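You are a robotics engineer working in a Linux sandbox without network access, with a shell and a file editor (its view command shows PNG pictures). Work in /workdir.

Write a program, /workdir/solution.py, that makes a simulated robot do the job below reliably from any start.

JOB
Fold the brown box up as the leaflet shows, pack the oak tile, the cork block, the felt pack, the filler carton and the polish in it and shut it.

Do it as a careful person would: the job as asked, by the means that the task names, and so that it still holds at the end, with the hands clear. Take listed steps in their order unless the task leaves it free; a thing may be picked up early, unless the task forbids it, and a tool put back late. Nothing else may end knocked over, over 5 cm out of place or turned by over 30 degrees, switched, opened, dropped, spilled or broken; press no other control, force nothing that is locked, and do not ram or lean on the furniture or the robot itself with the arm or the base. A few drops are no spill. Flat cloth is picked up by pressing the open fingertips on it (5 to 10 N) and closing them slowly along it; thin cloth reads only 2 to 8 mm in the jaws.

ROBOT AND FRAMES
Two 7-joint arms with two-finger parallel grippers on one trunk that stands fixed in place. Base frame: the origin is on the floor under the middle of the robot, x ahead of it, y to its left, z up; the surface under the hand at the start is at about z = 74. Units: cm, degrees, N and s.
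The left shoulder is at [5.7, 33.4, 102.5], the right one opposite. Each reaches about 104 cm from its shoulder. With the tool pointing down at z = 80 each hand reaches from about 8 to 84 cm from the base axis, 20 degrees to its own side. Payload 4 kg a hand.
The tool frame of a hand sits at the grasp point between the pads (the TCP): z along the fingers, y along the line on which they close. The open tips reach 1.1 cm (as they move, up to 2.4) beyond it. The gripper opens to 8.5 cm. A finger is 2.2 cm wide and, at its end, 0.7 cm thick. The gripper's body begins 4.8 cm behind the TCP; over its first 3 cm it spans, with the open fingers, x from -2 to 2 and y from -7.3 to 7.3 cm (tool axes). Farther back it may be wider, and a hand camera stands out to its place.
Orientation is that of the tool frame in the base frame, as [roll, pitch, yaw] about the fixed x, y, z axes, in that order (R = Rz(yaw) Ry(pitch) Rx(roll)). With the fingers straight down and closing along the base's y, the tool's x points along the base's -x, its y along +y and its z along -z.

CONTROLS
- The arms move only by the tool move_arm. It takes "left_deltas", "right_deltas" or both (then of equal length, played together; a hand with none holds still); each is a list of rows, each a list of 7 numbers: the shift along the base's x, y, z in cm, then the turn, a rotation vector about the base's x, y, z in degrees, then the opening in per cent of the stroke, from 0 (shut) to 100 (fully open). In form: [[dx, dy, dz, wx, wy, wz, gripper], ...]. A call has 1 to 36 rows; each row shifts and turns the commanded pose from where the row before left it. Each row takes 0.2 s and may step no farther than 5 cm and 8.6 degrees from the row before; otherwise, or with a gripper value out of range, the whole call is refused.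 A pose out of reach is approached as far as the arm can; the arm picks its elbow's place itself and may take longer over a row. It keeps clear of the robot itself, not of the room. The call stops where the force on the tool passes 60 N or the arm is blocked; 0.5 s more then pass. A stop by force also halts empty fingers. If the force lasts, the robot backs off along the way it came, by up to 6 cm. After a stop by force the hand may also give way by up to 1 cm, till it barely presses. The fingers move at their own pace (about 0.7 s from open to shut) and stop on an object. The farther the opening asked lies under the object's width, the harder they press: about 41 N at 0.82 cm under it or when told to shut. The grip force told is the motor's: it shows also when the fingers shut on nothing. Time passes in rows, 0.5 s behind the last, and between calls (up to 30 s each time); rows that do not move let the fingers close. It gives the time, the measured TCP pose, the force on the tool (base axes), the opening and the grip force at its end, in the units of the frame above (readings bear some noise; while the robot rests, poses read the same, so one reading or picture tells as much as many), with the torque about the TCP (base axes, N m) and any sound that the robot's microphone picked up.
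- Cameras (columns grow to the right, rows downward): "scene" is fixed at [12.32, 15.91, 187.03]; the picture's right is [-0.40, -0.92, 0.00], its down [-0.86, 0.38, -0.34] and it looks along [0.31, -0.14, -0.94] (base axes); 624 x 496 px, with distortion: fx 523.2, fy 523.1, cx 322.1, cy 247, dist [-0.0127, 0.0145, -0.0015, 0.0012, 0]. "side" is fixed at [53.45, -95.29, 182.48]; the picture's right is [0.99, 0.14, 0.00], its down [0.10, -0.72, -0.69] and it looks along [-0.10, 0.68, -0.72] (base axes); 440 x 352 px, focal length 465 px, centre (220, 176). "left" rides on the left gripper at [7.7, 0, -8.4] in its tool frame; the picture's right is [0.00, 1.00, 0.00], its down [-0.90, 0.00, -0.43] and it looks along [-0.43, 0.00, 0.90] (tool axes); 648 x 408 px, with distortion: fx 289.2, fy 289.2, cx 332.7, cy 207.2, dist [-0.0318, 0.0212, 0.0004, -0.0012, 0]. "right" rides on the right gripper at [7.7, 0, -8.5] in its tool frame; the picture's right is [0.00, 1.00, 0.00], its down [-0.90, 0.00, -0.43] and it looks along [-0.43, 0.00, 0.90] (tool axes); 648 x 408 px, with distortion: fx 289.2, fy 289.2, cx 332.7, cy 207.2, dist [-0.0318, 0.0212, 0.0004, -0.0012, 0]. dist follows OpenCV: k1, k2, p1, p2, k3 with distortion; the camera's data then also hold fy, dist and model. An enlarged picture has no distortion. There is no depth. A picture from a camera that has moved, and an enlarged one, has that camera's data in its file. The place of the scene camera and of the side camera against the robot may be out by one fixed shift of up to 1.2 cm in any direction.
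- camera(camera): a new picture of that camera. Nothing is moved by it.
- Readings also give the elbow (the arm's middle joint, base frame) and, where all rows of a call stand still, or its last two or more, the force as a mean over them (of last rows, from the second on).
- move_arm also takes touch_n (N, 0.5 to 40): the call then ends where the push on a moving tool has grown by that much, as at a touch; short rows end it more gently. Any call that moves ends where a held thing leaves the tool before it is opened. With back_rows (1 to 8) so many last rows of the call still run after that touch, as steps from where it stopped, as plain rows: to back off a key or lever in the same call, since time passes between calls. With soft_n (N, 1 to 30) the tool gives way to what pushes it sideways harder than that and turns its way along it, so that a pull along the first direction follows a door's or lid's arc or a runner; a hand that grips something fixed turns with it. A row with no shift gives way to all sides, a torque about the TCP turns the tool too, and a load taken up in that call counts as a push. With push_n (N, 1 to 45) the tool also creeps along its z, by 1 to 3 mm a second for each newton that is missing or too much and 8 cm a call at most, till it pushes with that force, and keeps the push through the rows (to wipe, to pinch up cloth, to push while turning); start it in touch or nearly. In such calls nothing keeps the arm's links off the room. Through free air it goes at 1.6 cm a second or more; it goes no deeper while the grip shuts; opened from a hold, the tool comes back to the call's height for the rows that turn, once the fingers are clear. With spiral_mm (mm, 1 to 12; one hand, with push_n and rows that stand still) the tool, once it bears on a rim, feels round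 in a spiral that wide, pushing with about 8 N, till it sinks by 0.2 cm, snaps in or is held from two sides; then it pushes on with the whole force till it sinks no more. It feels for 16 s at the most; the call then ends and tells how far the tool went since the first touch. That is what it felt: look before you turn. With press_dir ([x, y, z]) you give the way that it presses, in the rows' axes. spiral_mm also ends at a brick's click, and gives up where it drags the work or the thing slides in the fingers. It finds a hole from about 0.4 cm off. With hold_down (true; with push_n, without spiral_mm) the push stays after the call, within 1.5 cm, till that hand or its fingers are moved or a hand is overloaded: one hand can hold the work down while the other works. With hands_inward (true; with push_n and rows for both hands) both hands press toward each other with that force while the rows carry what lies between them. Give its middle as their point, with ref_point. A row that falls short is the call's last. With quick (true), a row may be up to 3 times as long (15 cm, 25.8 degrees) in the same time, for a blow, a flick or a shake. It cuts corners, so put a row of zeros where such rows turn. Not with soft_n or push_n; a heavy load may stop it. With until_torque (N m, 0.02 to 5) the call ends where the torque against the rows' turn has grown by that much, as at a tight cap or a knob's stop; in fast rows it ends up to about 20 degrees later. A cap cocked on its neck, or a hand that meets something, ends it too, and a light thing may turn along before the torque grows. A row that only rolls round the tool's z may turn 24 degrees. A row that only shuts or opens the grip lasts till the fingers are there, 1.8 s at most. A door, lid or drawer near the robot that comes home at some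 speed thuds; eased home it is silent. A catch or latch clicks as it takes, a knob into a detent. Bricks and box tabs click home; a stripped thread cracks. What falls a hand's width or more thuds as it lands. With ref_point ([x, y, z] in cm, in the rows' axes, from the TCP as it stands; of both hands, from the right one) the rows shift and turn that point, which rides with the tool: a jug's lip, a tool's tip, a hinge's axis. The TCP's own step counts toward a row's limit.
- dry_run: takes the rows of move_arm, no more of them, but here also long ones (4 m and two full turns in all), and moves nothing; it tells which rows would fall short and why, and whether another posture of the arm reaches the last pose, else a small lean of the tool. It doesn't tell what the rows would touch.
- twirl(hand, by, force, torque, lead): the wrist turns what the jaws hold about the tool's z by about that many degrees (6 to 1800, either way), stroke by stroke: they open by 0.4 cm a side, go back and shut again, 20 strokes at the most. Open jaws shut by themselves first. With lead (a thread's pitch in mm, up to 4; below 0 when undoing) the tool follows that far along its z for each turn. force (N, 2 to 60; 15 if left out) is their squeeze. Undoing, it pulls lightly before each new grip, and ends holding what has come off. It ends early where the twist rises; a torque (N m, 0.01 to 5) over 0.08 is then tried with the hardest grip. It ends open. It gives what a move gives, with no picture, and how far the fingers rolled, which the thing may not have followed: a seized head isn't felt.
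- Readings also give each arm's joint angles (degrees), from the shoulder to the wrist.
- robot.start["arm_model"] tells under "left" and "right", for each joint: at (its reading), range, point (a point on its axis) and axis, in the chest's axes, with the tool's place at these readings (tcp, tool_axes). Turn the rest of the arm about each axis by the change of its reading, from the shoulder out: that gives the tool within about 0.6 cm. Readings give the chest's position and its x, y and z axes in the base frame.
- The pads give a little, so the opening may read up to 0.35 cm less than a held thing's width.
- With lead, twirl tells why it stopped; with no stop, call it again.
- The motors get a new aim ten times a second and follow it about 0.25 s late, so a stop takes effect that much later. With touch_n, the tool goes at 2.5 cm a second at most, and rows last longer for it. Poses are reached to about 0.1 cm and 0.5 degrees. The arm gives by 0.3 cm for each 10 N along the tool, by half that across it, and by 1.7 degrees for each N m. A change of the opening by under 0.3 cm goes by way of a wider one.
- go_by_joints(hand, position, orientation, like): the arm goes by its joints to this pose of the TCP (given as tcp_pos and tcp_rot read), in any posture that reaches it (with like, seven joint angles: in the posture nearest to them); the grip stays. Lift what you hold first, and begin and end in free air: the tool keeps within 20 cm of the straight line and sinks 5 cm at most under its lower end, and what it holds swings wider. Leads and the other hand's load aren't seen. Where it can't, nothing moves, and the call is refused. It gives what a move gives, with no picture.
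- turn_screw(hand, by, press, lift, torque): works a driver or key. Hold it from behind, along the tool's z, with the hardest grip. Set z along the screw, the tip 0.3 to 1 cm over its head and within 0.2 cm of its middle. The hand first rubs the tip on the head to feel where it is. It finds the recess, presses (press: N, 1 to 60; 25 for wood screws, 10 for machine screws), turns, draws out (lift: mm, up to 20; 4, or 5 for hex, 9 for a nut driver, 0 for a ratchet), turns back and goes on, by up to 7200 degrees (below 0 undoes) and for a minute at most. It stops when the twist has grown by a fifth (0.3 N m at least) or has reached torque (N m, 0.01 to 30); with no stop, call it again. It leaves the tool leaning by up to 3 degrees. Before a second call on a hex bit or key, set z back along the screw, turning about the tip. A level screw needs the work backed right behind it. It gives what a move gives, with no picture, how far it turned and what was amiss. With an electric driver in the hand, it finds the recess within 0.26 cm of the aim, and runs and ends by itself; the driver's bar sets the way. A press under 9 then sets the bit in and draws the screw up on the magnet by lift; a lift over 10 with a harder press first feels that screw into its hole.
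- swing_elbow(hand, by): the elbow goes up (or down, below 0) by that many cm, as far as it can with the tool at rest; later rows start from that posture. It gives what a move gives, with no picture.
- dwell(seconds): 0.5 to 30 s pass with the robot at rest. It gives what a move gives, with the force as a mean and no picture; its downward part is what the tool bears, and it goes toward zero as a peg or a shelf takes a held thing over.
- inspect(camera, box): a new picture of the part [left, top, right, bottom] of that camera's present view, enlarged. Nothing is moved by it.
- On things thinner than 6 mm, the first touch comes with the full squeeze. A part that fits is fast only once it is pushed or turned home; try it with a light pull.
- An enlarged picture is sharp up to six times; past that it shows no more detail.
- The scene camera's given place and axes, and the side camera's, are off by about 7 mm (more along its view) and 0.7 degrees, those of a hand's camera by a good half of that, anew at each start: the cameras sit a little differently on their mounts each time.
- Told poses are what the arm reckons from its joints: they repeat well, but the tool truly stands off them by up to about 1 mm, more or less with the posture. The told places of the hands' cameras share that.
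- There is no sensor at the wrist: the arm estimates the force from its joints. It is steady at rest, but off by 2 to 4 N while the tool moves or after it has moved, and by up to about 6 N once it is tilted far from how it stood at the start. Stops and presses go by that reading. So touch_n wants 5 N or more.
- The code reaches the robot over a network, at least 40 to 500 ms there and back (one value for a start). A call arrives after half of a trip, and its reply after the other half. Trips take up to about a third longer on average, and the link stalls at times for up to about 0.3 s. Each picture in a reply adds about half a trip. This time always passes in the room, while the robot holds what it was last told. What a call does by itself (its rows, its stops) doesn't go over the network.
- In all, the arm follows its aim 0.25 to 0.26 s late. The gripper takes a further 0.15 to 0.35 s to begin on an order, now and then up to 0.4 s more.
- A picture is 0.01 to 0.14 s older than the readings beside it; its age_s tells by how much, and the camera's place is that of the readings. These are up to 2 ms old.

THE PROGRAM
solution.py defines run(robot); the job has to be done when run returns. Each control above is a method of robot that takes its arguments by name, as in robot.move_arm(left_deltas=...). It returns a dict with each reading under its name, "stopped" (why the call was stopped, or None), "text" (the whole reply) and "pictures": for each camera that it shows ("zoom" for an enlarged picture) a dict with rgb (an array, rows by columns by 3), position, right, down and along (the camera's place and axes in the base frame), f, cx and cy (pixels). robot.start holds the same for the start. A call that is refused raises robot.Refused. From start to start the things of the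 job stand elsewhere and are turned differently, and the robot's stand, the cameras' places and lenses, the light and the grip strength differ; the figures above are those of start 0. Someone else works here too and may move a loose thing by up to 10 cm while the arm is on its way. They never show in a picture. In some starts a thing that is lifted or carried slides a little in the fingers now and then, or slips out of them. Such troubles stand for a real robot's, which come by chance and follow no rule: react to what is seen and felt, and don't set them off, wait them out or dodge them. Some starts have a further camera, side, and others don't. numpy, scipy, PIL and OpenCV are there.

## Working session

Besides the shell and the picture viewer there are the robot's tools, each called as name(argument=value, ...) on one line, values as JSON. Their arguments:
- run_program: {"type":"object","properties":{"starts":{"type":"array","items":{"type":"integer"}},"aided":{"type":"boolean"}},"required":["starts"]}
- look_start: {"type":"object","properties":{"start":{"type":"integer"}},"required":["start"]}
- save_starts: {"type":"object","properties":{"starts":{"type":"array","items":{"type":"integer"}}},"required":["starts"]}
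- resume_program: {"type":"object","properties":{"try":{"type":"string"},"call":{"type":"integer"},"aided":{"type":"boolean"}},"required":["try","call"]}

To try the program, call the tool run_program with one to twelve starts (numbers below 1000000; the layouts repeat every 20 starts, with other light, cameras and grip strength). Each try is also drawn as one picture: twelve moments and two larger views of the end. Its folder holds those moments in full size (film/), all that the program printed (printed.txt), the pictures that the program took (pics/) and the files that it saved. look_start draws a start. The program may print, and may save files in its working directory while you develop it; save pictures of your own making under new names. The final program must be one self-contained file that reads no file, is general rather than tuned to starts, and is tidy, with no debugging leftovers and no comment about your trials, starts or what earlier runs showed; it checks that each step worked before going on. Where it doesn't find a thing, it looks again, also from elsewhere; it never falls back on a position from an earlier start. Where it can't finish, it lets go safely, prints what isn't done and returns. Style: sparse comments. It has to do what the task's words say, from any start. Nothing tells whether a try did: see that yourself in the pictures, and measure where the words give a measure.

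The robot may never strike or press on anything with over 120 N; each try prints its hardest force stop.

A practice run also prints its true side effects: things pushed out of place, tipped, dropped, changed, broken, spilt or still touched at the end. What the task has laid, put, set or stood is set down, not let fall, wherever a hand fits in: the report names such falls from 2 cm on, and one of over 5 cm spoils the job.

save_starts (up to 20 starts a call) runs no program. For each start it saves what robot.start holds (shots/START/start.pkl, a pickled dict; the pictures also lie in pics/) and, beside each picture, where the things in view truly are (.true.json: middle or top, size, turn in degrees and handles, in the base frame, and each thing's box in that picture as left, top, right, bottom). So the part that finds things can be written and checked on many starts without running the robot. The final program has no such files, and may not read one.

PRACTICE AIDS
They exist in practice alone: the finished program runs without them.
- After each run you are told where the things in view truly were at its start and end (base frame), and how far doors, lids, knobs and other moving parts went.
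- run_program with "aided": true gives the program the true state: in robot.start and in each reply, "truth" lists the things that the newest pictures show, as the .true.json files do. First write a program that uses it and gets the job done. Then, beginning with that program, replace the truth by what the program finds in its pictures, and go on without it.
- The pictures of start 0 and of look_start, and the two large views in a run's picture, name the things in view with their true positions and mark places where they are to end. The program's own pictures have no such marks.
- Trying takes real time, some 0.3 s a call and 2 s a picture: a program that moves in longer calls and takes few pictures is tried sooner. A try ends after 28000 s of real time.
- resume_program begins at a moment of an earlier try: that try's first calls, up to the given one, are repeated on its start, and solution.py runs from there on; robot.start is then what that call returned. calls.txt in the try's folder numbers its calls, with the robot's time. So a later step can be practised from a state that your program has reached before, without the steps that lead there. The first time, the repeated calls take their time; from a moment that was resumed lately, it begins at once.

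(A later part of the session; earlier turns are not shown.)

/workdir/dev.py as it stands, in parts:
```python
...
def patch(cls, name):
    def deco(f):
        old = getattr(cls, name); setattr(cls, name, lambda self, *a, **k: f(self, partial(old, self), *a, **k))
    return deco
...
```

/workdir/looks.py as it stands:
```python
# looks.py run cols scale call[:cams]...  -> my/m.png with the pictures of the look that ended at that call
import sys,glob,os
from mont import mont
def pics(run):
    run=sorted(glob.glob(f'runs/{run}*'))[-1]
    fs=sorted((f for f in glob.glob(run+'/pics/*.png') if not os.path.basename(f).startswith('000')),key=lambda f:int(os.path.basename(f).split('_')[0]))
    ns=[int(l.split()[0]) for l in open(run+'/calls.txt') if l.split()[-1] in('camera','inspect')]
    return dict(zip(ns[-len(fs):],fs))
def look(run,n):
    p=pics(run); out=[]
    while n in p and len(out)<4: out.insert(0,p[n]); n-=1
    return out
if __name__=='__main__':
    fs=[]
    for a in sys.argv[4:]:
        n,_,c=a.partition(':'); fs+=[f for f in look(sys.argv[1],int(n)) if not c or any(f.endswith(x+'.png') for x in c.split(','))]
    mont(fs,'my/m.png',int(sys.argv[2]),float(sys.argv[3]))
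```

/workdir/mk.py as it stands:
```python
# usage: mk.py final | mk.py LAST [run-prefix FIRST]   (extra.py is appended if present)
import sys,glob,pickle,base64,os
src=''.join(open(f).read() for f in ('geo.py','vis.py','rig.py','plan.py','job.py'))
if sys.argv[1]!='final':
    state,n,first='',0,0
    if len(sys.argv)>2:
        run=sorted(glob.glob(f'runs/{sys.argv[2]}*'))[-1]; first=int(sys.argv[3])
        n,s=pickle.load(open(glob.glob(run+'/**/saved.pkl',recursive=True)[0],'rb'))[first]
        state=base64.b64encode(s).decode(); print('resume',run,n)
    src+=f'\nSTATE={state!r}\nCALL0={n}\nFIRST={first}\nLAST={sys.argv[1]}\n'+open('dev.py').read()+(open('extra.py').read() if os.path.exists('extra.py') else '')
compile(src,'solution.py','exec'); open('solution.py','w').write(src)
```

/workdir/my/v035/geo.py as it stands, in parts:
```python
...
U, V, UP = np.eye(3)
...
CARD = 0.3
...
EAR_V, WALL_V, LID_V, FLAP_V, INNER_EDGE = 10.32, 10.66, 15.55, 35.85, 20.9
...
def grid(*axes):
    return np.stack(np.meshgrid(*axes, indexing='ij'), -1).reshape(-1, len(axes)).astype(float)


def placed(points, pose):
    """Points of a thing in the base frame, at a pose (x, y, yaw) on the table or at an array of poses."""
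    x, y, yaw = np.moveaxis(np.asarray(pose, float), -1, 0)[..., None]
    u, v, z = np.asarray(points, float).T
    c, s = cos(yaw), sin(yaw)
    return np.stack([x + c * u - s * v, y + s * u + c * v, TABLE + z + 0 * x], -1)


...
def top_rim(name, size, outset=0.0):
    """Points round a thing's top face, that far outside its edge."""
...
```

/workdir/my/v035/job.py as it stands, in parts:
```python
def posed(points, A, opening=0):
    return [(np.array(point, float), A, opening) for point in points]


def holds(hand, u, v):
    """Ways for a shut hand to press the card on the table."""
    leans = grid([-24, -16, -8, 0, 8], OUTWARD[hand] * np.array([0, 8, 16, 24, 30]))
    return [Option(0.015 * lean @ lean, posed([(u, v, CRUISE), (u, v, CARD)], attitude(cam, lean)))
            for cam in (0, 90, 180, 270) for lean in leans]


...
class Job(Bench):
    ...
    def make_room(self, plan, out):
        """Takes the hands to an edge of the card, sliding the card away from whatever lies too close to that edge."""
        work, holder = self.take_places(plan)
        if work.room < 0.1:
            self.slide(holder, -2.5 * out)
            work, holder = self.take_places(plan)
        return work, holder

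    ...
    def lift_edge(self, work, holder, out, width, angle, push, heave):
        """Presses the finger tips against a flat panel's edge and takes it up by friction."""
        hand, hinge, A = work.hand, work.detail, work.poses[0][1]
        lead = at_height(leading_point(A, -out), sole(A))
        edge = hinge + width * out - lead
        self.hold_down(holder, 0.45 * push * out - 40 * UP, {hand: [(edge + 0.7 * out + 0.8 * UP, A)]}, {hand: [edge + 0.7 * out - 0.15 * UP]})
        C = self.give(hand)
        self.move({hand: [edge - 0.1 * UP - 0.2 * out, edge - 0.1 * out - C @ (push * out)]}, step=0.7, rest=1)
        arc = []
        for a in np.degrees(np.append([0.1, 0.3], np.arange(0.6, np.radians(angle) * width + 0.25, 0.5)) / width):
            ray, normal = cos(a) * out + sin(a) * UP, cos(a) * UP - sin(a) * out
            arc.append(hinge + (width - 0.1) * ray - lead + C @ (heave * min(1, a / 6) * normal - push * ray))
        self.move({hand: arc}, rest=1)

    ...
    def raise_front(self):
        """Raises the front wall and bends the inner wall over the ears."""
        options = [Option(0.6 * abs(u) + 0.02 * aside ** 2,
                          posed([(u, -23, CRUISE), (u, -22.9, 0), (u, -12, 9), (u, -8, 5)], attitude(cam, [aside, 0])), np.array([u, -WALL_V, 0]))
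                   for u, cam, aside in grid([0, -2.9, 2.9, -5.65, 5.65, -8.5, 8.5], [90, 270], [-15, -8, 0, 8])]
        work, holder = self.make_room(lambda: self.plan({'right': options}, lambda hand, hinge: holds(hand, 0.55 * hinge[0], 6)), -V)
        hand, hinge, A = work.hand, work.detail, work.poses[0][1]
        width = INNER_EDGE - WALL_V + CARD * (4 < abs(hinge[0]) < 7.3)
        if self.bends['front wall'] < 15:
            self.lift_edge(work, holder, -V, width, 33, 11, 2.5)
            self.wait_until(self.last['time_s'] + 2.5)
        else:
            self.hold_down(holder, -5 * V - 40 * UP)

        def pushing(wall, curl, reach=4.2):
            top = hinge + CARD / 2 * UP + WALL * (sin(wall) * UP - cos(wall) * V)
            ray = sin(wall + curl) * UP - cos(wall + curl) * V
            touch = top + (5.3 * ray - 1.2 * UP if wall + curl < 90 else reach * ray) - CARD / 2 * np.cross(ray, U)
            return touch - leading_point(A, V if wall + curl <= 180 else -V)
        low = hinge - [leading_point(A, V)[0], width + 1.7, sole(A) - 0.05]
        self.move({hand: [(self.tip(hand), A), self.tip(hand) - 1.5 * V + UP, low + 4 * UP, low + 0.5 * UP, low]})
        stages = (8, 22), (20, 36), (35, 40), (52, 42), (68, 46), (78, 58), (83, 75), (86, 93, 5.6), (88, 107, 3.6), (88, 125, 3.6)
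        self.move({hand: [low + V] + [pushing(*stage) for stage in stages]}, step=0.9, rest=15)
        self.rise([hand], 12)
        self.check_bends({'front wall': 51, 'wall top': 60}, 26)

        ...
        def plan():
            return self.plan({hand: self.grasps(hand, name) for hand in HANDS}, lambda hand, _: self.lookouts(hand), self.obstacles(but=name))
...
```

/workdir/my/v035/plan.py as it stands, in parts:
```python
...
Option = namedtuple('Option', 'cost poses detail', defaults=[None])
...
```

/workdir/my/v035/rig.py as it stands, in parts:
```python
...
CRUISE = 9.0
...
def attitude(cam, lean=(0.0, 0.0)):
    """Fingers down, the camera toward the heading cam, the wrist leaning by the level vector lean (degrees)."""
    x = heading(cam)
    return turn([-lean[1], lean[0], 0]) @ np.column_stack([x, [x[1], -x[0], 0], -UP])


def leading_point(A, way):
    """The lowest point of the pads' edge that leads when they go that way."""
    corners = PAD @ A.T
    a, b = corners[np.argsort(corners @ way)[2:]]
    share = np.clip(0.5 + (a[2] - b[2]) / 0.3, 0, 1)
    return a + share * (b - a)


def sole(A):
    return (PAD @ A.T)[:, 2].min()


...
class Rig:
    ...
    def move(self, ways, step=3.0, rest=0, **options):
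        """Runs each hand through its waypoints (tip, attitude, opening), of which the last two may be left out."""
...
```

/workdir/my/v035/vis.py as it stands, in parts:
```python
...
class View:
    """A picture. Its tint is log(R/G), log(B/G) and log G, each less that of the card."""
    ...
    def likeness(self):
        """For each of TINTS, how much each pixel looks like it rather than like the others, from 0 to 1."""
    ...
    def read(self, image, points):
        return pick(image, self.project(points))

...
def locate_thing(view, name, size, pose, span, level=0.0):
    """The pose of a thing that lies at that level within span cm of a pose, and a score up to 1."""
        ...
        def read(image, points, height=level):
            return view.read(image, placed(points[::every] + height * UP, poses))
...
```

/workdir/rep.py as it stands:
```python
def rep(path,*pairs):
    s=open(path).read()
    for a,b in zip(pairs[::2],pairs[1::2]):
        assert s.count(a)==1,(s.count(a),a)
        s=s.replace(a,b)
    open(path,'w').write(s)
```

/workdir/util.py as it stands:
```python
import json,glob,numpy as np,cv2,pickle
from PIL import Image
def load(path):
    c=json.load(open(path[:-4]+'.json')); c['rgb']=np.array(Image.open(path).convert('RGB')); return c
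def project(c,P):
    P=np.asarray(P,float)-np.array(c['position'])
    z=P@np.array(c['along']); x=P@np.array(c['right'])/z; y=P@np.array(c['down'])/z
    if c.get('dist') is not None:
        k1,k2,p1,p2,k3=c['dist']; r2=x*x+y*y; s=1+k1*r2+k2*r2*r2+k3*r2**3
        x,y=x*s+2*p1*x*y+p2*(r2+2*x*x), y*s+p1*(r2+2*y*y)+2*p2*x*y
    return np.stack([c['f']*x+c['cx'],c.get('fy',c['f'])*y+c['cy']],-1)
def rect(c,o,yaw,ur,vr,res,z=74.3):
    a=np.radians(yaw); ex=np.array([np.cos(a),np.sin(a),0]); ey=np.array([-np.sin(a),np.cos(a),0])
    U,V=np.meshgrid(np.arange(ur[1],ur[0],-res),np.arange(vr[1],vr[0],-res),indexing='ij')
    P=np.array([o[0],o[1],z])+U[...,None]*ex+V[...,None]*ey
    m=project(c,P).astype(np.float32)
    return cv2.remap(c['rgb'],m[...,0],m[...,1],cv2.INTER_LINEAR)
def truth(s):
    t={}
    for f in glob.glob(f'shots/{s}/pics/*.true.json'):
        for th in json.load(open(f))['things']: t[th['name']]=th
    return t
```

View /workdir/my/m.png

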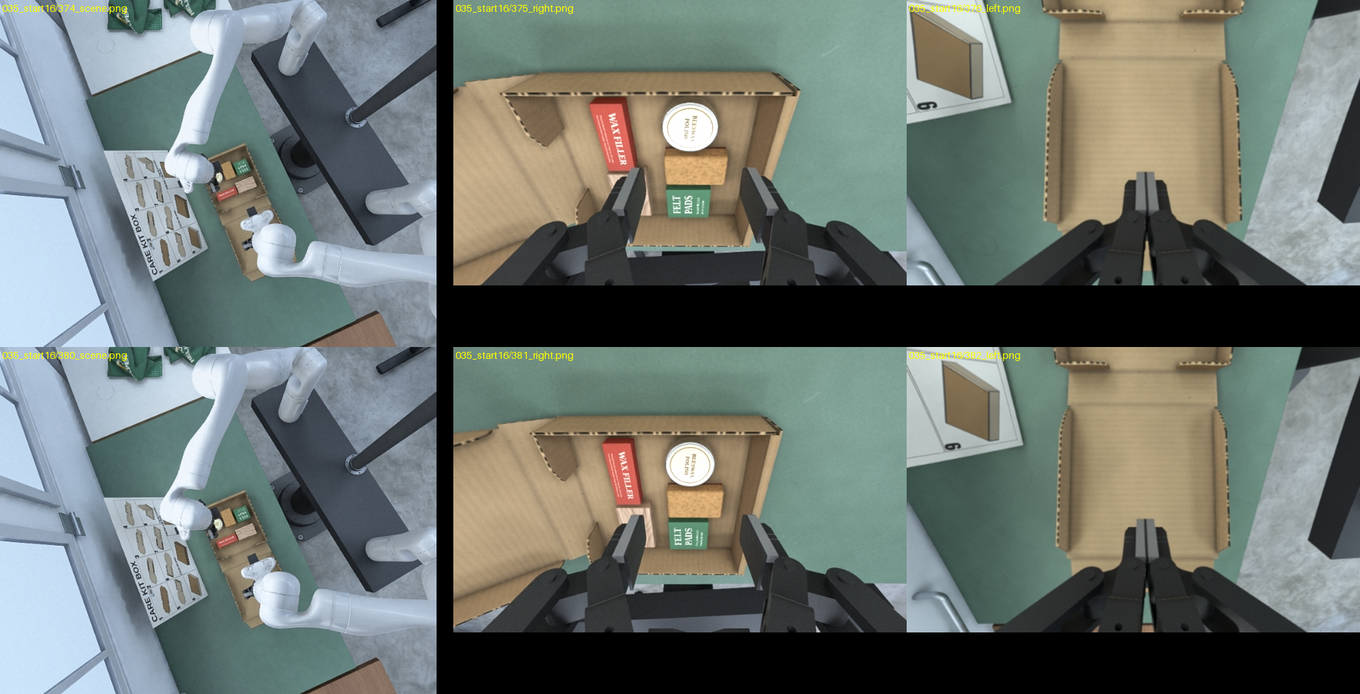

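```bash
cd /workdir && cat > my/t6.py <<'E'
import sys,time; sys.path.insert(0,'.')
exec(open('geo.py').read()+open('vis.py').read())
from util import load,pickle,Image
import looks
np.set_printoptions(precision=2,suppress=True,linewidth=170)
for run,calls in (('035_start16',(351,357)),('035_start6',(314,)),('035_start19',(333,))):
  S=pickle.loads(pickle.load(open(f'runs/{run}/saved.pkl','rb'))[18][1])
  for n in calls:
    for f in looks.look(run,n):
        cam=f.split('_')[-1][:-4]; p=load(f); v=View(cam,p,S['offsets']); out=''
        for name,(pose,size,level) in S['things'].items():
            q,sc=locate_thing(v,name,size,pose,2,level)
            pts=placed(np.vstack([top_rim(name,size,i) for i in(-.15,-.45,-1)])+level*UP,pose)
            out+=f' {name[:3]} {sc:.2f}'+(f' {np.median(v.read(v.tint,pts),0)} own{v.read(v.likeness[name],pts).mean():.2f} rgb{np.median(v.read(p["rgb"],pts),0)}' if name=='polish' and sc>.1 else '')
        print(run[9:],n,cam,out)
E
python3 my/t6.py
```

```text
16 351 scene  oak 0.67 cor 0.68 fel 0.87 fil 0.85 pol 0.24 [-0.12  0.18 -0.02] own0.33 rgb[144.5 151.5 158.5]
16 351 right  oak 0.31 cor 0.89 fel 0.95 fil 0.95 pol 0.27 [-0.12  0.21  0.28] own0.20 rgb[254.  254.  253.5]
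16 351 left  oak 0.01 cor 0.00 fel 0.00 fil 0.00 pol 0.00
16 351 side  oak 0.80 cor 0.63 fel 0.86 fil 0.62 pol 0.38 [-0.09  0.16 -0.8 ] own0.39 rgb[52.  52.5 52.5]
16 357 scene  oak 0.66 cor 0.62 fel 0.88 fil 0.84 pol 0.27 [-0.1   0.11 -0.15] own0.42 rgb[125.5 125.  119.5]
16 357 right  oak 0.61 cor 0.85 fel 0.97 fil 0.98 pol 0.48 [-0.12  0.19  0.3 ] own0.44 rgb[254.  254.  245.5]
16 357 left  oak 0.01 cor 0.00 fel 0.00 fil 0.00 pol 0.00
16 357 side  oak 0.80 cor 0.64 fel 0.86 fil 0.87 pol 0.77 [-0.09  0.15  0.42] own0.82 rgb[254.  254.  239.5]
6 314 scene  oak 0.85 cor 0.58 fel 0.91 fil 0.93 pol 0.14 [-0.15  0.25  0.17] own0.14 rgb[159.5 168.5 181. ]
6 314 right  oak 0.50 cor 0.88 fel 0.19 fil 0.96 pol 0.50 [-0.12  0.2   0.38] own0.50 rgb[254. 254. 253.]
6 314 left  oak 0.01 cor 0.00 fel 0.00 fil 0.00 pol 0.00
6 314 side  oak 0.78 cor 0.77 fel 0.87 fil 0.68 pol 0.65 [-0.09  0.15  0.44] own0.68 rgb[199.5 200.  185. ]
19 333 scene  oak 0.90 cor 0.76 fel 0.95 fil 0.97 pol 0.91 [-0.1   0.08  0.37] own0.89 rgb[213.5 211.  197. ]
19 333 right  oak 0.39 cor 0.87 fel 0.99 fil 0.97 pol 0.78 [-0.1   0.15  0.47] own0.78 rgb[233. 232. 215.]
19 333 left  oak 0.01 cor 0.00 fel 0.00 fil 0.00 pol 0.00
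19 333 side  oak 0.75 cor 0.72 fel 0.85 fil 0.87 pol 0.84 [-0.1   0.09  0.46] own0.91 rgb[217. 215. 202.]
```

```bash
cd /workdir && cat > extra.py <<'E'
LOUD = True
SLOW = [('lift_edge', n) for n in range(8, 20)]
@patch(Job, 'lift_edge')
def _(g, old, *a):
    old(*a); raise SystemExit
E
python3 mk.py 7 035_start16 7; grep -h -A8 "== 7" runs/035_start{6,19}/log.txt | grep "plan\|lift_edge" | cut -c1-120
```

```text
resume runs/035_start16 117
 plan r c4 [0,-23,9]A(-90;8,-0) sw32 + l c1 [0,6,9]A(0;-0,8) sw32 gap4.9
 #113 t187 lift_edge r:[-0.8,-22.1,0.1] F[-0,-14,0] 
 #114 t191 lift_edge r:[-0.8,-19.8,5.7] F[0,-7,1] iw=14 wt=26 fw=15 
 plan r c3 [0,-23,9]A(90;-0,-0) sw32 + l c4 [0,6,9]A(90;-0,16) sw32 gap3.2
 #115 t184 lift_edge r:[-0.1,-22.1,0.1] F[-1,-15,3] 
 #116 t187 lift_edge r:[-0.1,-19.8,5.6] F[1,-8,2] iw=14 fw=14 wt=28 
```

resume_program(try="035_start16", call=117, aided=true)

```text
start 16: the program ran to its end; ended at 204 s after 22 calls; force stops 0; side effects: kit box is still touched; picture: runs/036_start16/film.png
truly, at the start (base frame, cm): brown box middle [53.4, -2.4, 74.1], turned -5.0 degrees; oak tile middle [73.3, 39.2, 74.9], turned -7.0 degrees; brown box inside top [53.4, -2.3, 74.3], turned -5.0 degrees; cork block middle [47.5, 43.9, 74.9], turned 37.0 degrees; felt pack middle [62.5, -35.9, 74.9], turned 33.0 degrees; filler carton middle [45.6, -31.6, 74.8], turned -125.0 degrees; polish middle [51.7, -44.0, 74.9], turned 120.0 degrees; brown box inner wall middle [51.7, -21.0, 74.1], turned to 0.0 degrees (shut 90.0, open 0.0); brown box wall top middle [52.0, -18.3, 74.1], turned to 0.0 degrees (shut 90.0, open 0.0); brown box front wall middle [52.2, -15.5, 74.1], turned to -0.0 degrees (shut 90.0, open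 0.0); brown box left front ear middle [39.7, -14.5, 74.1], turned to -0.0 degrees (shut 90.0, open 0.0); brown box right front ear middle [64.8, -16.8, 74.1], turned to -0.0 degrees (shut 90.0, open 0.0); brown box left lid wing middle [44.1, 24.6, 74.1], turned to 0.0 degrees (shut 90.0, open 0.0); brown box left back ear middle [42.0, 11.7, 74.1], turned to 0.0 degrees (shut 90.0, open 0.0); brown box left side middle [40.8, -1.3, 74.1], turned to 0.0 degrees (shut 90.0, open 0.0); brown box lid middle [55.7, 23.2, 74.1], turned to 0.0 degrees (shut 90.0, open 0.0)
truly, at the end (base frame, cm): brown box middle [51.3, -2.4, 74.1], turned -6.0 degrees; oak tile middle [73.3, 39.2, 74.9], turned -7.0 degrees; brown box inside top [51.3, -2.2, 74.3], turned -6.0 degrees; cork block middle [47.5, 43.9, 74.9], turned 37.0 degrees; filler carton middle [45.6, -31.6, 74.8], turned -125.0 degrees; polish middle [51.7, -44.0, 74.9], turned 120.0 degrees; brown box right back ear middle [60.0, 7.0, 76.8], turned to 91.3 degrees (shut 90.0, open 0.0); brown box back wall middle [52.7, 10.7, 74.1], turned to 0.3 degrees (shut 90.0, open 0.0); brown box right side middle [61.6, -3.5, 76.6], turned to 85.5 degrees (shut 90.0, open 0.0); brown box right front ear middle [57.5, -13.3, 76.8], turned to 92.9 degrees (shut 90.0, open 0.0); brown box inner wall middle [49.2, -20.9, 74.2], turned to -0.5 degrees (shut 90.0, open 0.0); brown box wall top middle [49.5, -18.2, 74.2], turned to -0.5 degrees (shut 90.0, open 0.0); brown box left back ear middle [44.9, 8.6, 76.7], turned to 91.8 degrees (shut 90.0, open 0.0); brown box front wall middle [49.8, -15.4, 74.2], turned to 0.5 degrees (shut 90.0, open 0.0); brown box left side middle [41.1, -1.2, 76.6], turned to 87.5 degrees (shut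 90.0, open 0.0); brown box left front ear middle [42.9, -11.7, 76.7], turned to 93.0 degrees (shut 90.0, open 0.0)
truly, parts that move: brown box inner wall turns from 90 (shut) to 0 (open) degrees: 0 at the start, -0.5 to 11 on the way, -0.5 at the end; brown box wall top turns from 90 (shut) to 0 (open) degrees: 0 at the start, -0.6 to 11.6 on the way, -0.5 at the end; brown box front wall turns from 90 (shut) to 0 (open) degrees: -0 at the start, -0 to 8.7 on the way, 0.5 at the end; brown box left front ear turns from 90 (shut) to 0 (open) degrees: -0 at the start, -75.7 to 164.4 on the way, 93 at the end; brown box right front ear turns from 90 (shut) to 0 (open) degrees: -0 at the start, -76.1 to 164.4 on the way, 92.9 at the end; brown box left lid wing turns from 90 (shut) to 0 (open) degrees: 0 at the start, 0 to 0 on the way, 0 at the end; brown box left back ear turns from 90 (shut) to 0 (open) degrees: 0 at the start, -75.6 to 162.4 on the way, 91.8 at the end; brown box left side turns from 90 (shut) to 0 (open) degrees: 0 at the start, 0 to 160 on the way, 87.5 at the end
== 7 raise the front wall #117 t180
 plan r c8 [8.5,-23,9]A(90;8,-0) sw32 + l c4 [4.7,6,9]A(180;-16,-0) sw32 gap3.2
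 #118 t185 travel l:[4.7,6,9] F[1,0,0] r:[8.5,-23,9] F[-1,1,0] box[0.1,-0,0.6,0] Ns=88 Nbe=92 Nfe=93 Ffe=93 Fs=86 Fbe=91 
 look #122 err[-0,0,-0.5] Nfe=90/93
 #123 t188 hold_down l:[4.8,6,1.3] F[1,0,0] r:[7.7,-22.8,0.8] F[0,-1,0] 
 #124 t190 hold_down l:[4.7,6.1,0.6] F[3,6,42] r:[7.7,-22.7,-0] F[1,-1,3] 
 #125 t192 lift_edge r:[7.7,-22,0.2] F[-1,-14,3] 
 #126 t193  s0 r:[7.7,-22,0.2] F[1,-14,0] 
 #127 t194  s1 r:[7.7,-22,0.3] F[1,-14,-0] 
 #128 t194  s2 r:[7.7,-22,0.7] F[-0,-13,-1] wt=2 iw=2 
 #129 t195  s3 r:[7.7,-21.8,1.3] F[-1,-13,-0] fw=2 wt=4 iw=4 
 #130 t196  s4 r:[7.7,-21.8,1.8] F[1,-13,-0] wt=6 iw=6 
 #131 t197  s5 r:[7.7,-21.7,2.2] F[-0,-13,-0] fw=4 wt=7 
 #132 t197  s6 r:[7.7,-21.5,2.7] F[-0,-12,-0] iw=8 
 #133 t198  s7 r:[7.7,-21.3,3.2] F[1,-11,1] fw=7 wt=10 
 #134 t199  s8 r:[7.7,-21.1,3.7] F[2,-11,1] iw=11 
 #135 t200  s9 r:[7.6,-20.2,4] F[-0,-1,-1] fw=0 wt=-1 iw=-0 
 #136 t201  s10 r:[7.6,-20,4.4] F[-0,-1,-1] 
 #137 t202  s11 r:[7.6,-19.8,4.8] F[-0,-1,-1] 
 #138 t203  s12 r:[7.6,-19.6,5.2] F[-1,-1,-1] 
 #139 t204  s13 r:[7.5,-19.3,5.6] F[-1,-1,-1] 
 #139 t204 lift_edge r:[7.5,-19.3,5.6] F[-1,-1,-1]
```

```bash
cd /workdir && python3 - <<'E'
from rep import rep
rep('job.py',"""        self.move({hand: [edge - 0.1 * UP - 0.2 * out, edge - 0.1 * out - C @ (push * out)]}, step=0.7, rest=1)
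        arc = []
        for a in np.degrees(np.append([0.1, 0.3],""","""        self.move({hand: [edge - 0.1 * out - 0.15 * UP - C @ (share * push * out + 3 * UP) for share in (0.4, 1)]}, step=0.7, rest=1)
        arc = []
        for a in np.degrees(np.append([-0.15, 0.1, 0.3],""",
"heave * min(1, a / 6)","heave * np.clip(a / 6, 0, 1)")
E
python3 mk.py 7 035_start16 7
```

```text
resume runs/035_start16 117
```

resume_program(try="035_start16", call=117, aided=true)

```text
start 16: the program ran to its end; ended at 205 s after 23 calls; force stops 0; side effects: kit box is still touched; picture: runs/037_start16/film.png
truly, at the start (base frame, cm): brown box middle [53.4, -2.4, 74.1], turned -5.0 degrees; oak tile middle [73.3, 39.2, 74.9], turned -7.0 degrees; brown box inside top [53.4, -2.3, 74.3], turned -5.0 degrees; cork block middle [47.5, 43.9, 74.9], turned 37.0 degrees; felt pack middle [62.5, -35.9, 74.9], turned 33.0 degrees; filler carton middle [45.6, -31.6, 74.8], turned -125.0 degrees; polish middle [51.7, -44.0, 74.9], turned 120.0 degrees; brown box inner wall middle [51.7, -21.0, 74.1], turned to 0.0 degrees (shut 90.0, open 0.0); brown box wall top middle [52.0, -18.3, 74.1], turned to 0.0 degrees (shut 90.0, open 0.0); brown box front wall middle [52.2, -15.5, 74.1], turned to -0.0 degrees (shut 90.0, open 0.0); brown box left front ear middle [39.7, -14.5, 74.1], turned to -0.0 degrees (shut 90.0, open 0.0); brown box right front ear middle [64.8, -16.8, 74.1], turned to -0.0 degrees (shut 90.0, open 0.0); brown box left lid wing middle [44.1, 24.6, 74.1], turned to 0.0 degrees (shut 90.0, open 0.0); brown box left back ear middle [42.0, 11.7, 74.1], turned to 0.0 degrees (shut 90.0, open 0.0); brown box left side middle [40.8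, -1.3, 74.1], turned to 0.0 degrees (shut 90.0, open 0.0); brown box lid middle [55.7, 23.2, 74.1], turned to 0.0 degrees (shut 90.0, open 0.0)
truly, at the end (base frame, cm): brown box middle [51.3, -2.4, 74.1], turned -6.0 degrees; oak tile middle [73.3, 39.2, 74.9], turned -7.0 degrees; brown box inside top [51.3, -2.2, 74.3], turned -6.0 degrees; cork block middle [47.5, 43.9, 74.9], turned 37.0 degrees; filler carton middle [45.6, -31.6, 74.8], turned -125.0 degrees; polish middle [51.7, -44.0, 74.9], turned 120.0 degrees; brown box right back ear middle [60.0, 7.0, 76.8], turned to 91.3 degrees (shut 90.0, open 0.0); brown box back wall middle [52.7, 10.7, 74.1], turned to 0.2 degrees (shut 90.0, open 0.0); brown box right side middle [61.6, -3.5, 76.6], turned to 85.5 degrees (shut 90.0, open 0.0); brown box right front ear middle [57.5, -13.3, 76.8], turned to 92.9 degrees (shut 90.0, open 0.0); brown box inner wall middle [49.2, -20.9, 74.3], turned to 1.1 degrees (shut 90.0, open 0.0); brown box wall top middle [49.5, -18.2, 74.2], turned to 1.1 degrees (shut 90.0, open 0.0); brown box left back ear middle [44.9, 8.6, 76.7], turned to 91.8 degrees (shut 90.0, open 0.0); brown box front wall middle [49.8, -15.4, 74.2], turned to 0.1 degrees (shut 90.0, open 0.0); brown box left side middle [41.1, -1.2, 76.6], turned to 87.5 degrees (shut 90.0, open 0.0); brown box left front ear middle [42.9, -11.7, 76.7], turned to 93.0 degrees (shut 90.0, open 0.0)
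truly, parts that move: brown box inner wall turns from 90 (shut) to 0 (open) degrees: 0 at the start, 0 to 2.7 on the way, 1.1 at the end; brown box wall top turns from 90 (shut) to 0 (open) degrees: 0 at the start, 0 to 2.7 on the way, 1.1 at the end; brown box front wall turns from 90 (shut) to 0 (open) degrees: -0 at the start, -0 to 0.1 on the way, 0.1 at the end; brown box left front ear turns from 90 (shut) to 0 (open) degrees: -0 at the start, -0 to 93.1 on the way, 93 at the end; brown box right front ear turns from 90 (shut) to 0 (open) degrees: -0 at the start, -0 to 93 on the way, 92.9 at the end; brown box left lid wing turns from 90 (shut) to 0 (open) degrees: 0 at the start, 0 to 0 on the way, 0 at the end; brown box left back ear turns from 90 (shut) to 0 (open) degrees: 0 at the start, 0 to 91.9 on the way, 91.8 at the end; brown box left side turns from 90 (shut) to 0 (open) degrees: 0 at the start, 0 to 87.5 on the way, 87.5 at the end
== 7 raise the front wall #117 t180
 plan r c8 [8.5,-23,9]A(90;8,-0) sw32 + l c4 [4.7,6,9]A(180;-16,-0) sw32 gap3.2
 #118 t185 travel l:[4.7,6.1,9] F[1,0,1] r:[8.4,-23,9] F[-1,1,0] box[0.1,-0,0.6,0] Ns=88 Nbe=92 Nfe=93 Ffe=93 Fs=86 Fbe=91 
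 look #122 err[-0,0,-0.5] Nfe=90/93
 #123 t189 hold_down l:[4.8,6,1.4] F[1,-0,-0] r:[7.7,-22.8,0.9] F[-0,-0,1] 
 #124 t190 hold_down l:[4.7,6,0.6] F[2,6,42] r:[7.7,-22.7,0] F[1,-1,4] 
 #125 t192 lift_edge r:[7.7,-22.3,0] F[-2,-18,6] 
 #126 t193  s0 r:[7.7,-22.3,0] F[-2,-18,3] 
 #127 t193  s1 r:[7.7,-22.3,0.1] F[-1,-18,0] 
 #128 t194  s2 r:[7.7,-22.2,0.4] F[-0,-17,-0] wt=2 iw=2 
 #129 t195  s3 r:[7.9,-21.9,0.8] F[1,-13,0] 
 #130 t196  s4 r:[7.7,-20.8,1.4] F[-1,-1,-1] 
 #131 t198  s5 r:[7.7,-20.8,1.8] F[-2,-1,-1] 
 #132 t198  s6 r:[7.7,-20.7,2.2] F[-1,-2,-1] 
 #133 t199  s7 r:[7.6,-20.6,2.7] F[-0,-1,-1] 
 #134 t200  s8 r:[7.6,-20.5,3.1] F[-0,-1,-1] 
 #135 t201  s9 r:[7.7,-20.3,3.5] F[-1,-1,-1] 
 #136 t202  s10 r:[7.6,-20.2,3.9] F[-1,-1,-2] 
 #137 t202  s11 r:[7.6,-20,4.4] F[-1,-1,-2] 
 #138 t203  s12 r:[7.5,-19.8,4.8] F[-2,-1,-1] 
 #139 t204  s13 r:[7.6,-19.5,5.2] F[-2,-1,-2] 
 #140 t205  s14 r:[7.6,-19.3,5.6] F[-1,-0,-1] 
 #140 t205 lift_edge r:[7.6,-19.3,5.6] F[-1,-0,-1]
```

```bash
cd /workdir && python3 - <<'E'
from rep import rep
rep('job.py',"""        options = [Option(0.6 * abs(u) + 0.02 * aside ** 2,
                          posed([(u, -23, CRUISE), (u, -22.9, 0), (u, -12, 9), (u, -8, 5)], attitude(cam, [aside, 0])), np.array([u, -WALL_V, 0]))
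                   for u, cam, aside in grid([0, -2.9, 2.9, -5.65, 5.65, -8.5, 8.5], [90, 270], [-15, -8, 0, 8])]
        work, holder = self.make_room(lambda: self.plan({'right': options}, lambda hand, hinge: holds(hand, 0.55 * hinge[0], 6)), -V)
        hand, hinge, A = work.hand, work.detail, work.poses[0][1]
        width = INNER_EDGE - WALL_V + CARD * (4 < abs(hinge[0]) < 7.3)
""","""        options = [Option(0.6 * abs(u) + 0.02 * aside ** 2,
                          posed([(u, -23, CRUISE), (u, -22.9, 0), (u, -12, 9), (u, -8, 5)], attitude(cam, [aside, 0])), u)
                   for u, cam, aside in grid([0, -2.5, 2.5, -5.65, 5.65, -8.6, 8.6], [90, 270], [-15, -8, 0, 8])]
        work, holder = self.make_room(lambda: self.plan({'right': options}, lambda hand, u: holds(hand, 0.55 * u, 6)), -V)
        hand, u, A = work.hand, work.detail, work.poses[0][1]
        hinge, width = np.array([u + leading_point(A, V)[0], -WALL_V, 0]), INNER_EDGE - WALL_V + CARD * (4 < abs(u) < 7.3)
""","low = hinge - [leading_point(A, V)[0], width + 1.7, sole(A) - 0.05]","low = np.array([u, -WALL_V - width - 1.7, 0.05 - sole(A)])")
E
python3 mk.py 7 035_start16 7
```

```text
resume runs/035_start16 117
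```

resume_program(try="035_start16", call=117, aided=true)

```text
start 16: the program ran to its end; ended at 206 s after 23 calls; force stops 0; side effects: kit box is still touched; picture: runs/038_start16/film.png
truly, at the start (base frame, cm): brown box middle [53.4, -2.4, 74.1], turned -5.0 degrees; oak tile middle [73.3, 39.2, 74.9], turned -7.0 degrees; brown box inside top [53.4, -2.3, 74.3], turned -5.0 degrees; cork block middle [47.5, 43.9, 74.9], turned 37.0 degrees; felt pack middle [62.5, -35.9, 74.9], turned 33.0 degrees; filler carton middle [45.6, -31.6, 74.8], turned -125.0 degrees; polish middle [51.7, -44.0, 74.9], turned 120.0 degrees; brown box inner wall middle [51.7, -21.0, 74.1], turned to 0.0 degrees (shut 90.0, open 0.0); brown box wall top middle [52.0, -18.3, 74.1], turned to 0.0 degrees (shut 90.0, open 0.0); brown box front wall middle [52.2, -15.5, 74.1], turned to -0.0 degrees (shut 90.0, open 0.0); brown box left front ear middle [39.7, -14.5, 74.1], turned to -0.0 degrees (shut 90.0, open 0.0); brown box right front ear middle [64.8, -16.8, 74.1], turned to -0.0 degrees (shut 90.0, open 0.0); brown box left lid wing middle [44.1, 24.6, 74.1], turned to 0.0 degrees (shut 90.0, open 0.0); brown box left back ear middle [42.0, 11.7, 74.1], turned to 0.0 degrees (shut 90.0, open 0.0); brown box left side middle [40.8, -1.3, 74.1], turned to 0.0 degrees (shut 90.0, open 0.0); brown box lid middle [55.7, 23.2, 74.1], turned to 0.0 degrees (shut 90.0, open 0.0)
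truly, at the end (base frame, cm): brown box middle [51.3, -2.4, 74.1], turned -6.0 degrees; oak tile middle [73.3, 39.2, 74.9], turned -7.0 degrees; brown box inside top [51.3, -2.3, 74.3], turned -6.0 degrees; cork block middle [47.5, 43.9, 74.9], turned 37.0 degrees; felt pack middle [62.5, -35.9, 74.9], turned 33.0 degrees; filler carton middle [45.6, -31.6, 74.8], turned -125.0 degrees; polish middle [51.7, -44.0, 74.9], turned 120.0 degrees; brown box right back ear middle [60.0, 6.9, 76.8], turned to 91.4 degrees (shut 90.0, open 0.0); brown box back wall middle [52.7, 10.6, 74.1], turned to 0.2 degrees (shut 90.0, open 0.0); brown box right side middle [61.5, -3.6, 76.6], turned to 85.5 degrees (shut 90.0, open 0.0); brown box left back ear middle [45.0, 8.6, 76.7], turned to 91.9 degrees (shut 90.0, open 0.0); brown box left side middle [41.1, -1.3, 76.6], turned to 87.5 degrees (shut 90.0, open 0.0); brown box right front ear middle [57.5, -13.4, 76.8], turned to 92.9 degrees (shut 90.0, open 0.0); brown box front wall middle [49.8, -15.5, 74.2], turned to 0.0 degrees (shut 90.0, open 0.0); brown box left front ear middle [42.8, -11.7, 76.7], turned to 93.0 degrees (shut 90.0, open 0.0); brown box lid middle [54.2, 23.1, 74.2], turned to -0.2 degrees (shut 90.0, open 0.0)
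truly, parts that move: brown box inner wall turns from 90 (shut) to 0 (open) degrees: 0 at the start, 0 to 0 on the way, -0 at the end; brown box wall top turns from 90 (shut) to 0 (open) degrees: 0 at the start, 0 to 0 on the way, 0 at the end; brown box front wall turns from 90 (shut) to 0 (open) degrees: -0 at the start, -0 to -0 on the way, 0 at the end; brown box left front ear turns from 90 (shut) to 0 (open) degrees: -0 at the start, -0 to 93.1 on the way, 93 at the end; brown box right front ear turns from 90 (shut) to 0 (open) degrees: -0 at the start, -0 to 93 on the way, 92.9 at the end; brown box left lid wing turns from 90 (shut) to 0 (open) degrees: 0 at the start, 0 to 0 on the way, 0 at the end; brown box left back ear turns from 90 (shut) to 0 (open) degrees: 0 at the start, 0 to 91.9 on the way, 91.9 at the end; brown box left side turns from 90 (shut) to 0 (open) degrees: 0 at the start, 0 to 87.5 on the way, 87.5 at the end
== 7 raise the front wall #117 t180
 plan r c8 [8.6,-23,9]A(90;8,-0) sw32 + l c4 [4.7,6,9]A(180;-16,-0) sw32 gap3.3
 #118 t185 travel l:[4.9,6,9] F[1,0,0] r:[8.6,-23,9] F[-1,1,0] box[0.1,-0,0.6,0] Ns=88 Nbe=92 Nfe=93 Ffe=93 Fs=86 Fbe=91 
 look #122 err[-0,0,-0.5] Nfe=90/93
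 #123 t190 hold_down l:[4.8,6,1.3] F[1,-1,1] r:[7.8,-3.4,9.4] F[-0,-1,1] 
 #124 t192 hold_down l:[4.8,6,0.6] F[2,6,41] r:[7.8,-3.4,8.5] F[-1,-0,1] 
 #125 t193 lift_edge r:[7.6,-1.8,8.4] F[1,-1,0] 
 #126 t194  s0 r:[7.6,-1.8,8.7] F[1,0,-1] 
 #127 t195  s1 r:[7.6,-1.8,8.9] F[1,-0,-1] 
 #128 t196  s2 r:[7.6,-1.8,9.1] F[0,-0,-1] 
 #129 t197  s3 r:[7.6,-1.7,9.4] F[-1,-0,-1] 
 #130 t198  s4 r:[7.6,-1.7,10] F[-1,0,-2] 
 #131 t198  s5 r:[7.6,-1.6,10.5] F[-0,-0,-1] 
 #132 t199  s6 r:[7.6,-1.5,10.8] F[0,-1,-0] 
 #133 t200  s7 r:[7.6,-1.5,11.3] F[0,-0,-1] 
 #134 t201  s8 r:[7.6,-1.3,11.7] F[-0,-0,-1] 
 #135 t202  s9 r:[7.6,-1.1,12.1] F[-0,-0,-1] 
 #136 t202  s10 r:[7.6,-1,12.6] F[-1,-0,-2] 
 #137 t203  s11 r:[7.6,-0.8,13] F[-1,-0,-1] 
 #138 t204  s12 r:[7.6,-0.6,13.4] F[-2,-1,-1] 
 #139 t205  s13 r:[7.5,-0.4,13.8] F[-1,-0,-1] 
 #140 t206  s14 r:[7.5,-0.1,14.2] F[-1,-1,-1] 
 #140 t206 lift_edge r:[7.5,-0.1,14.2] F[-1,-1,-1]
```

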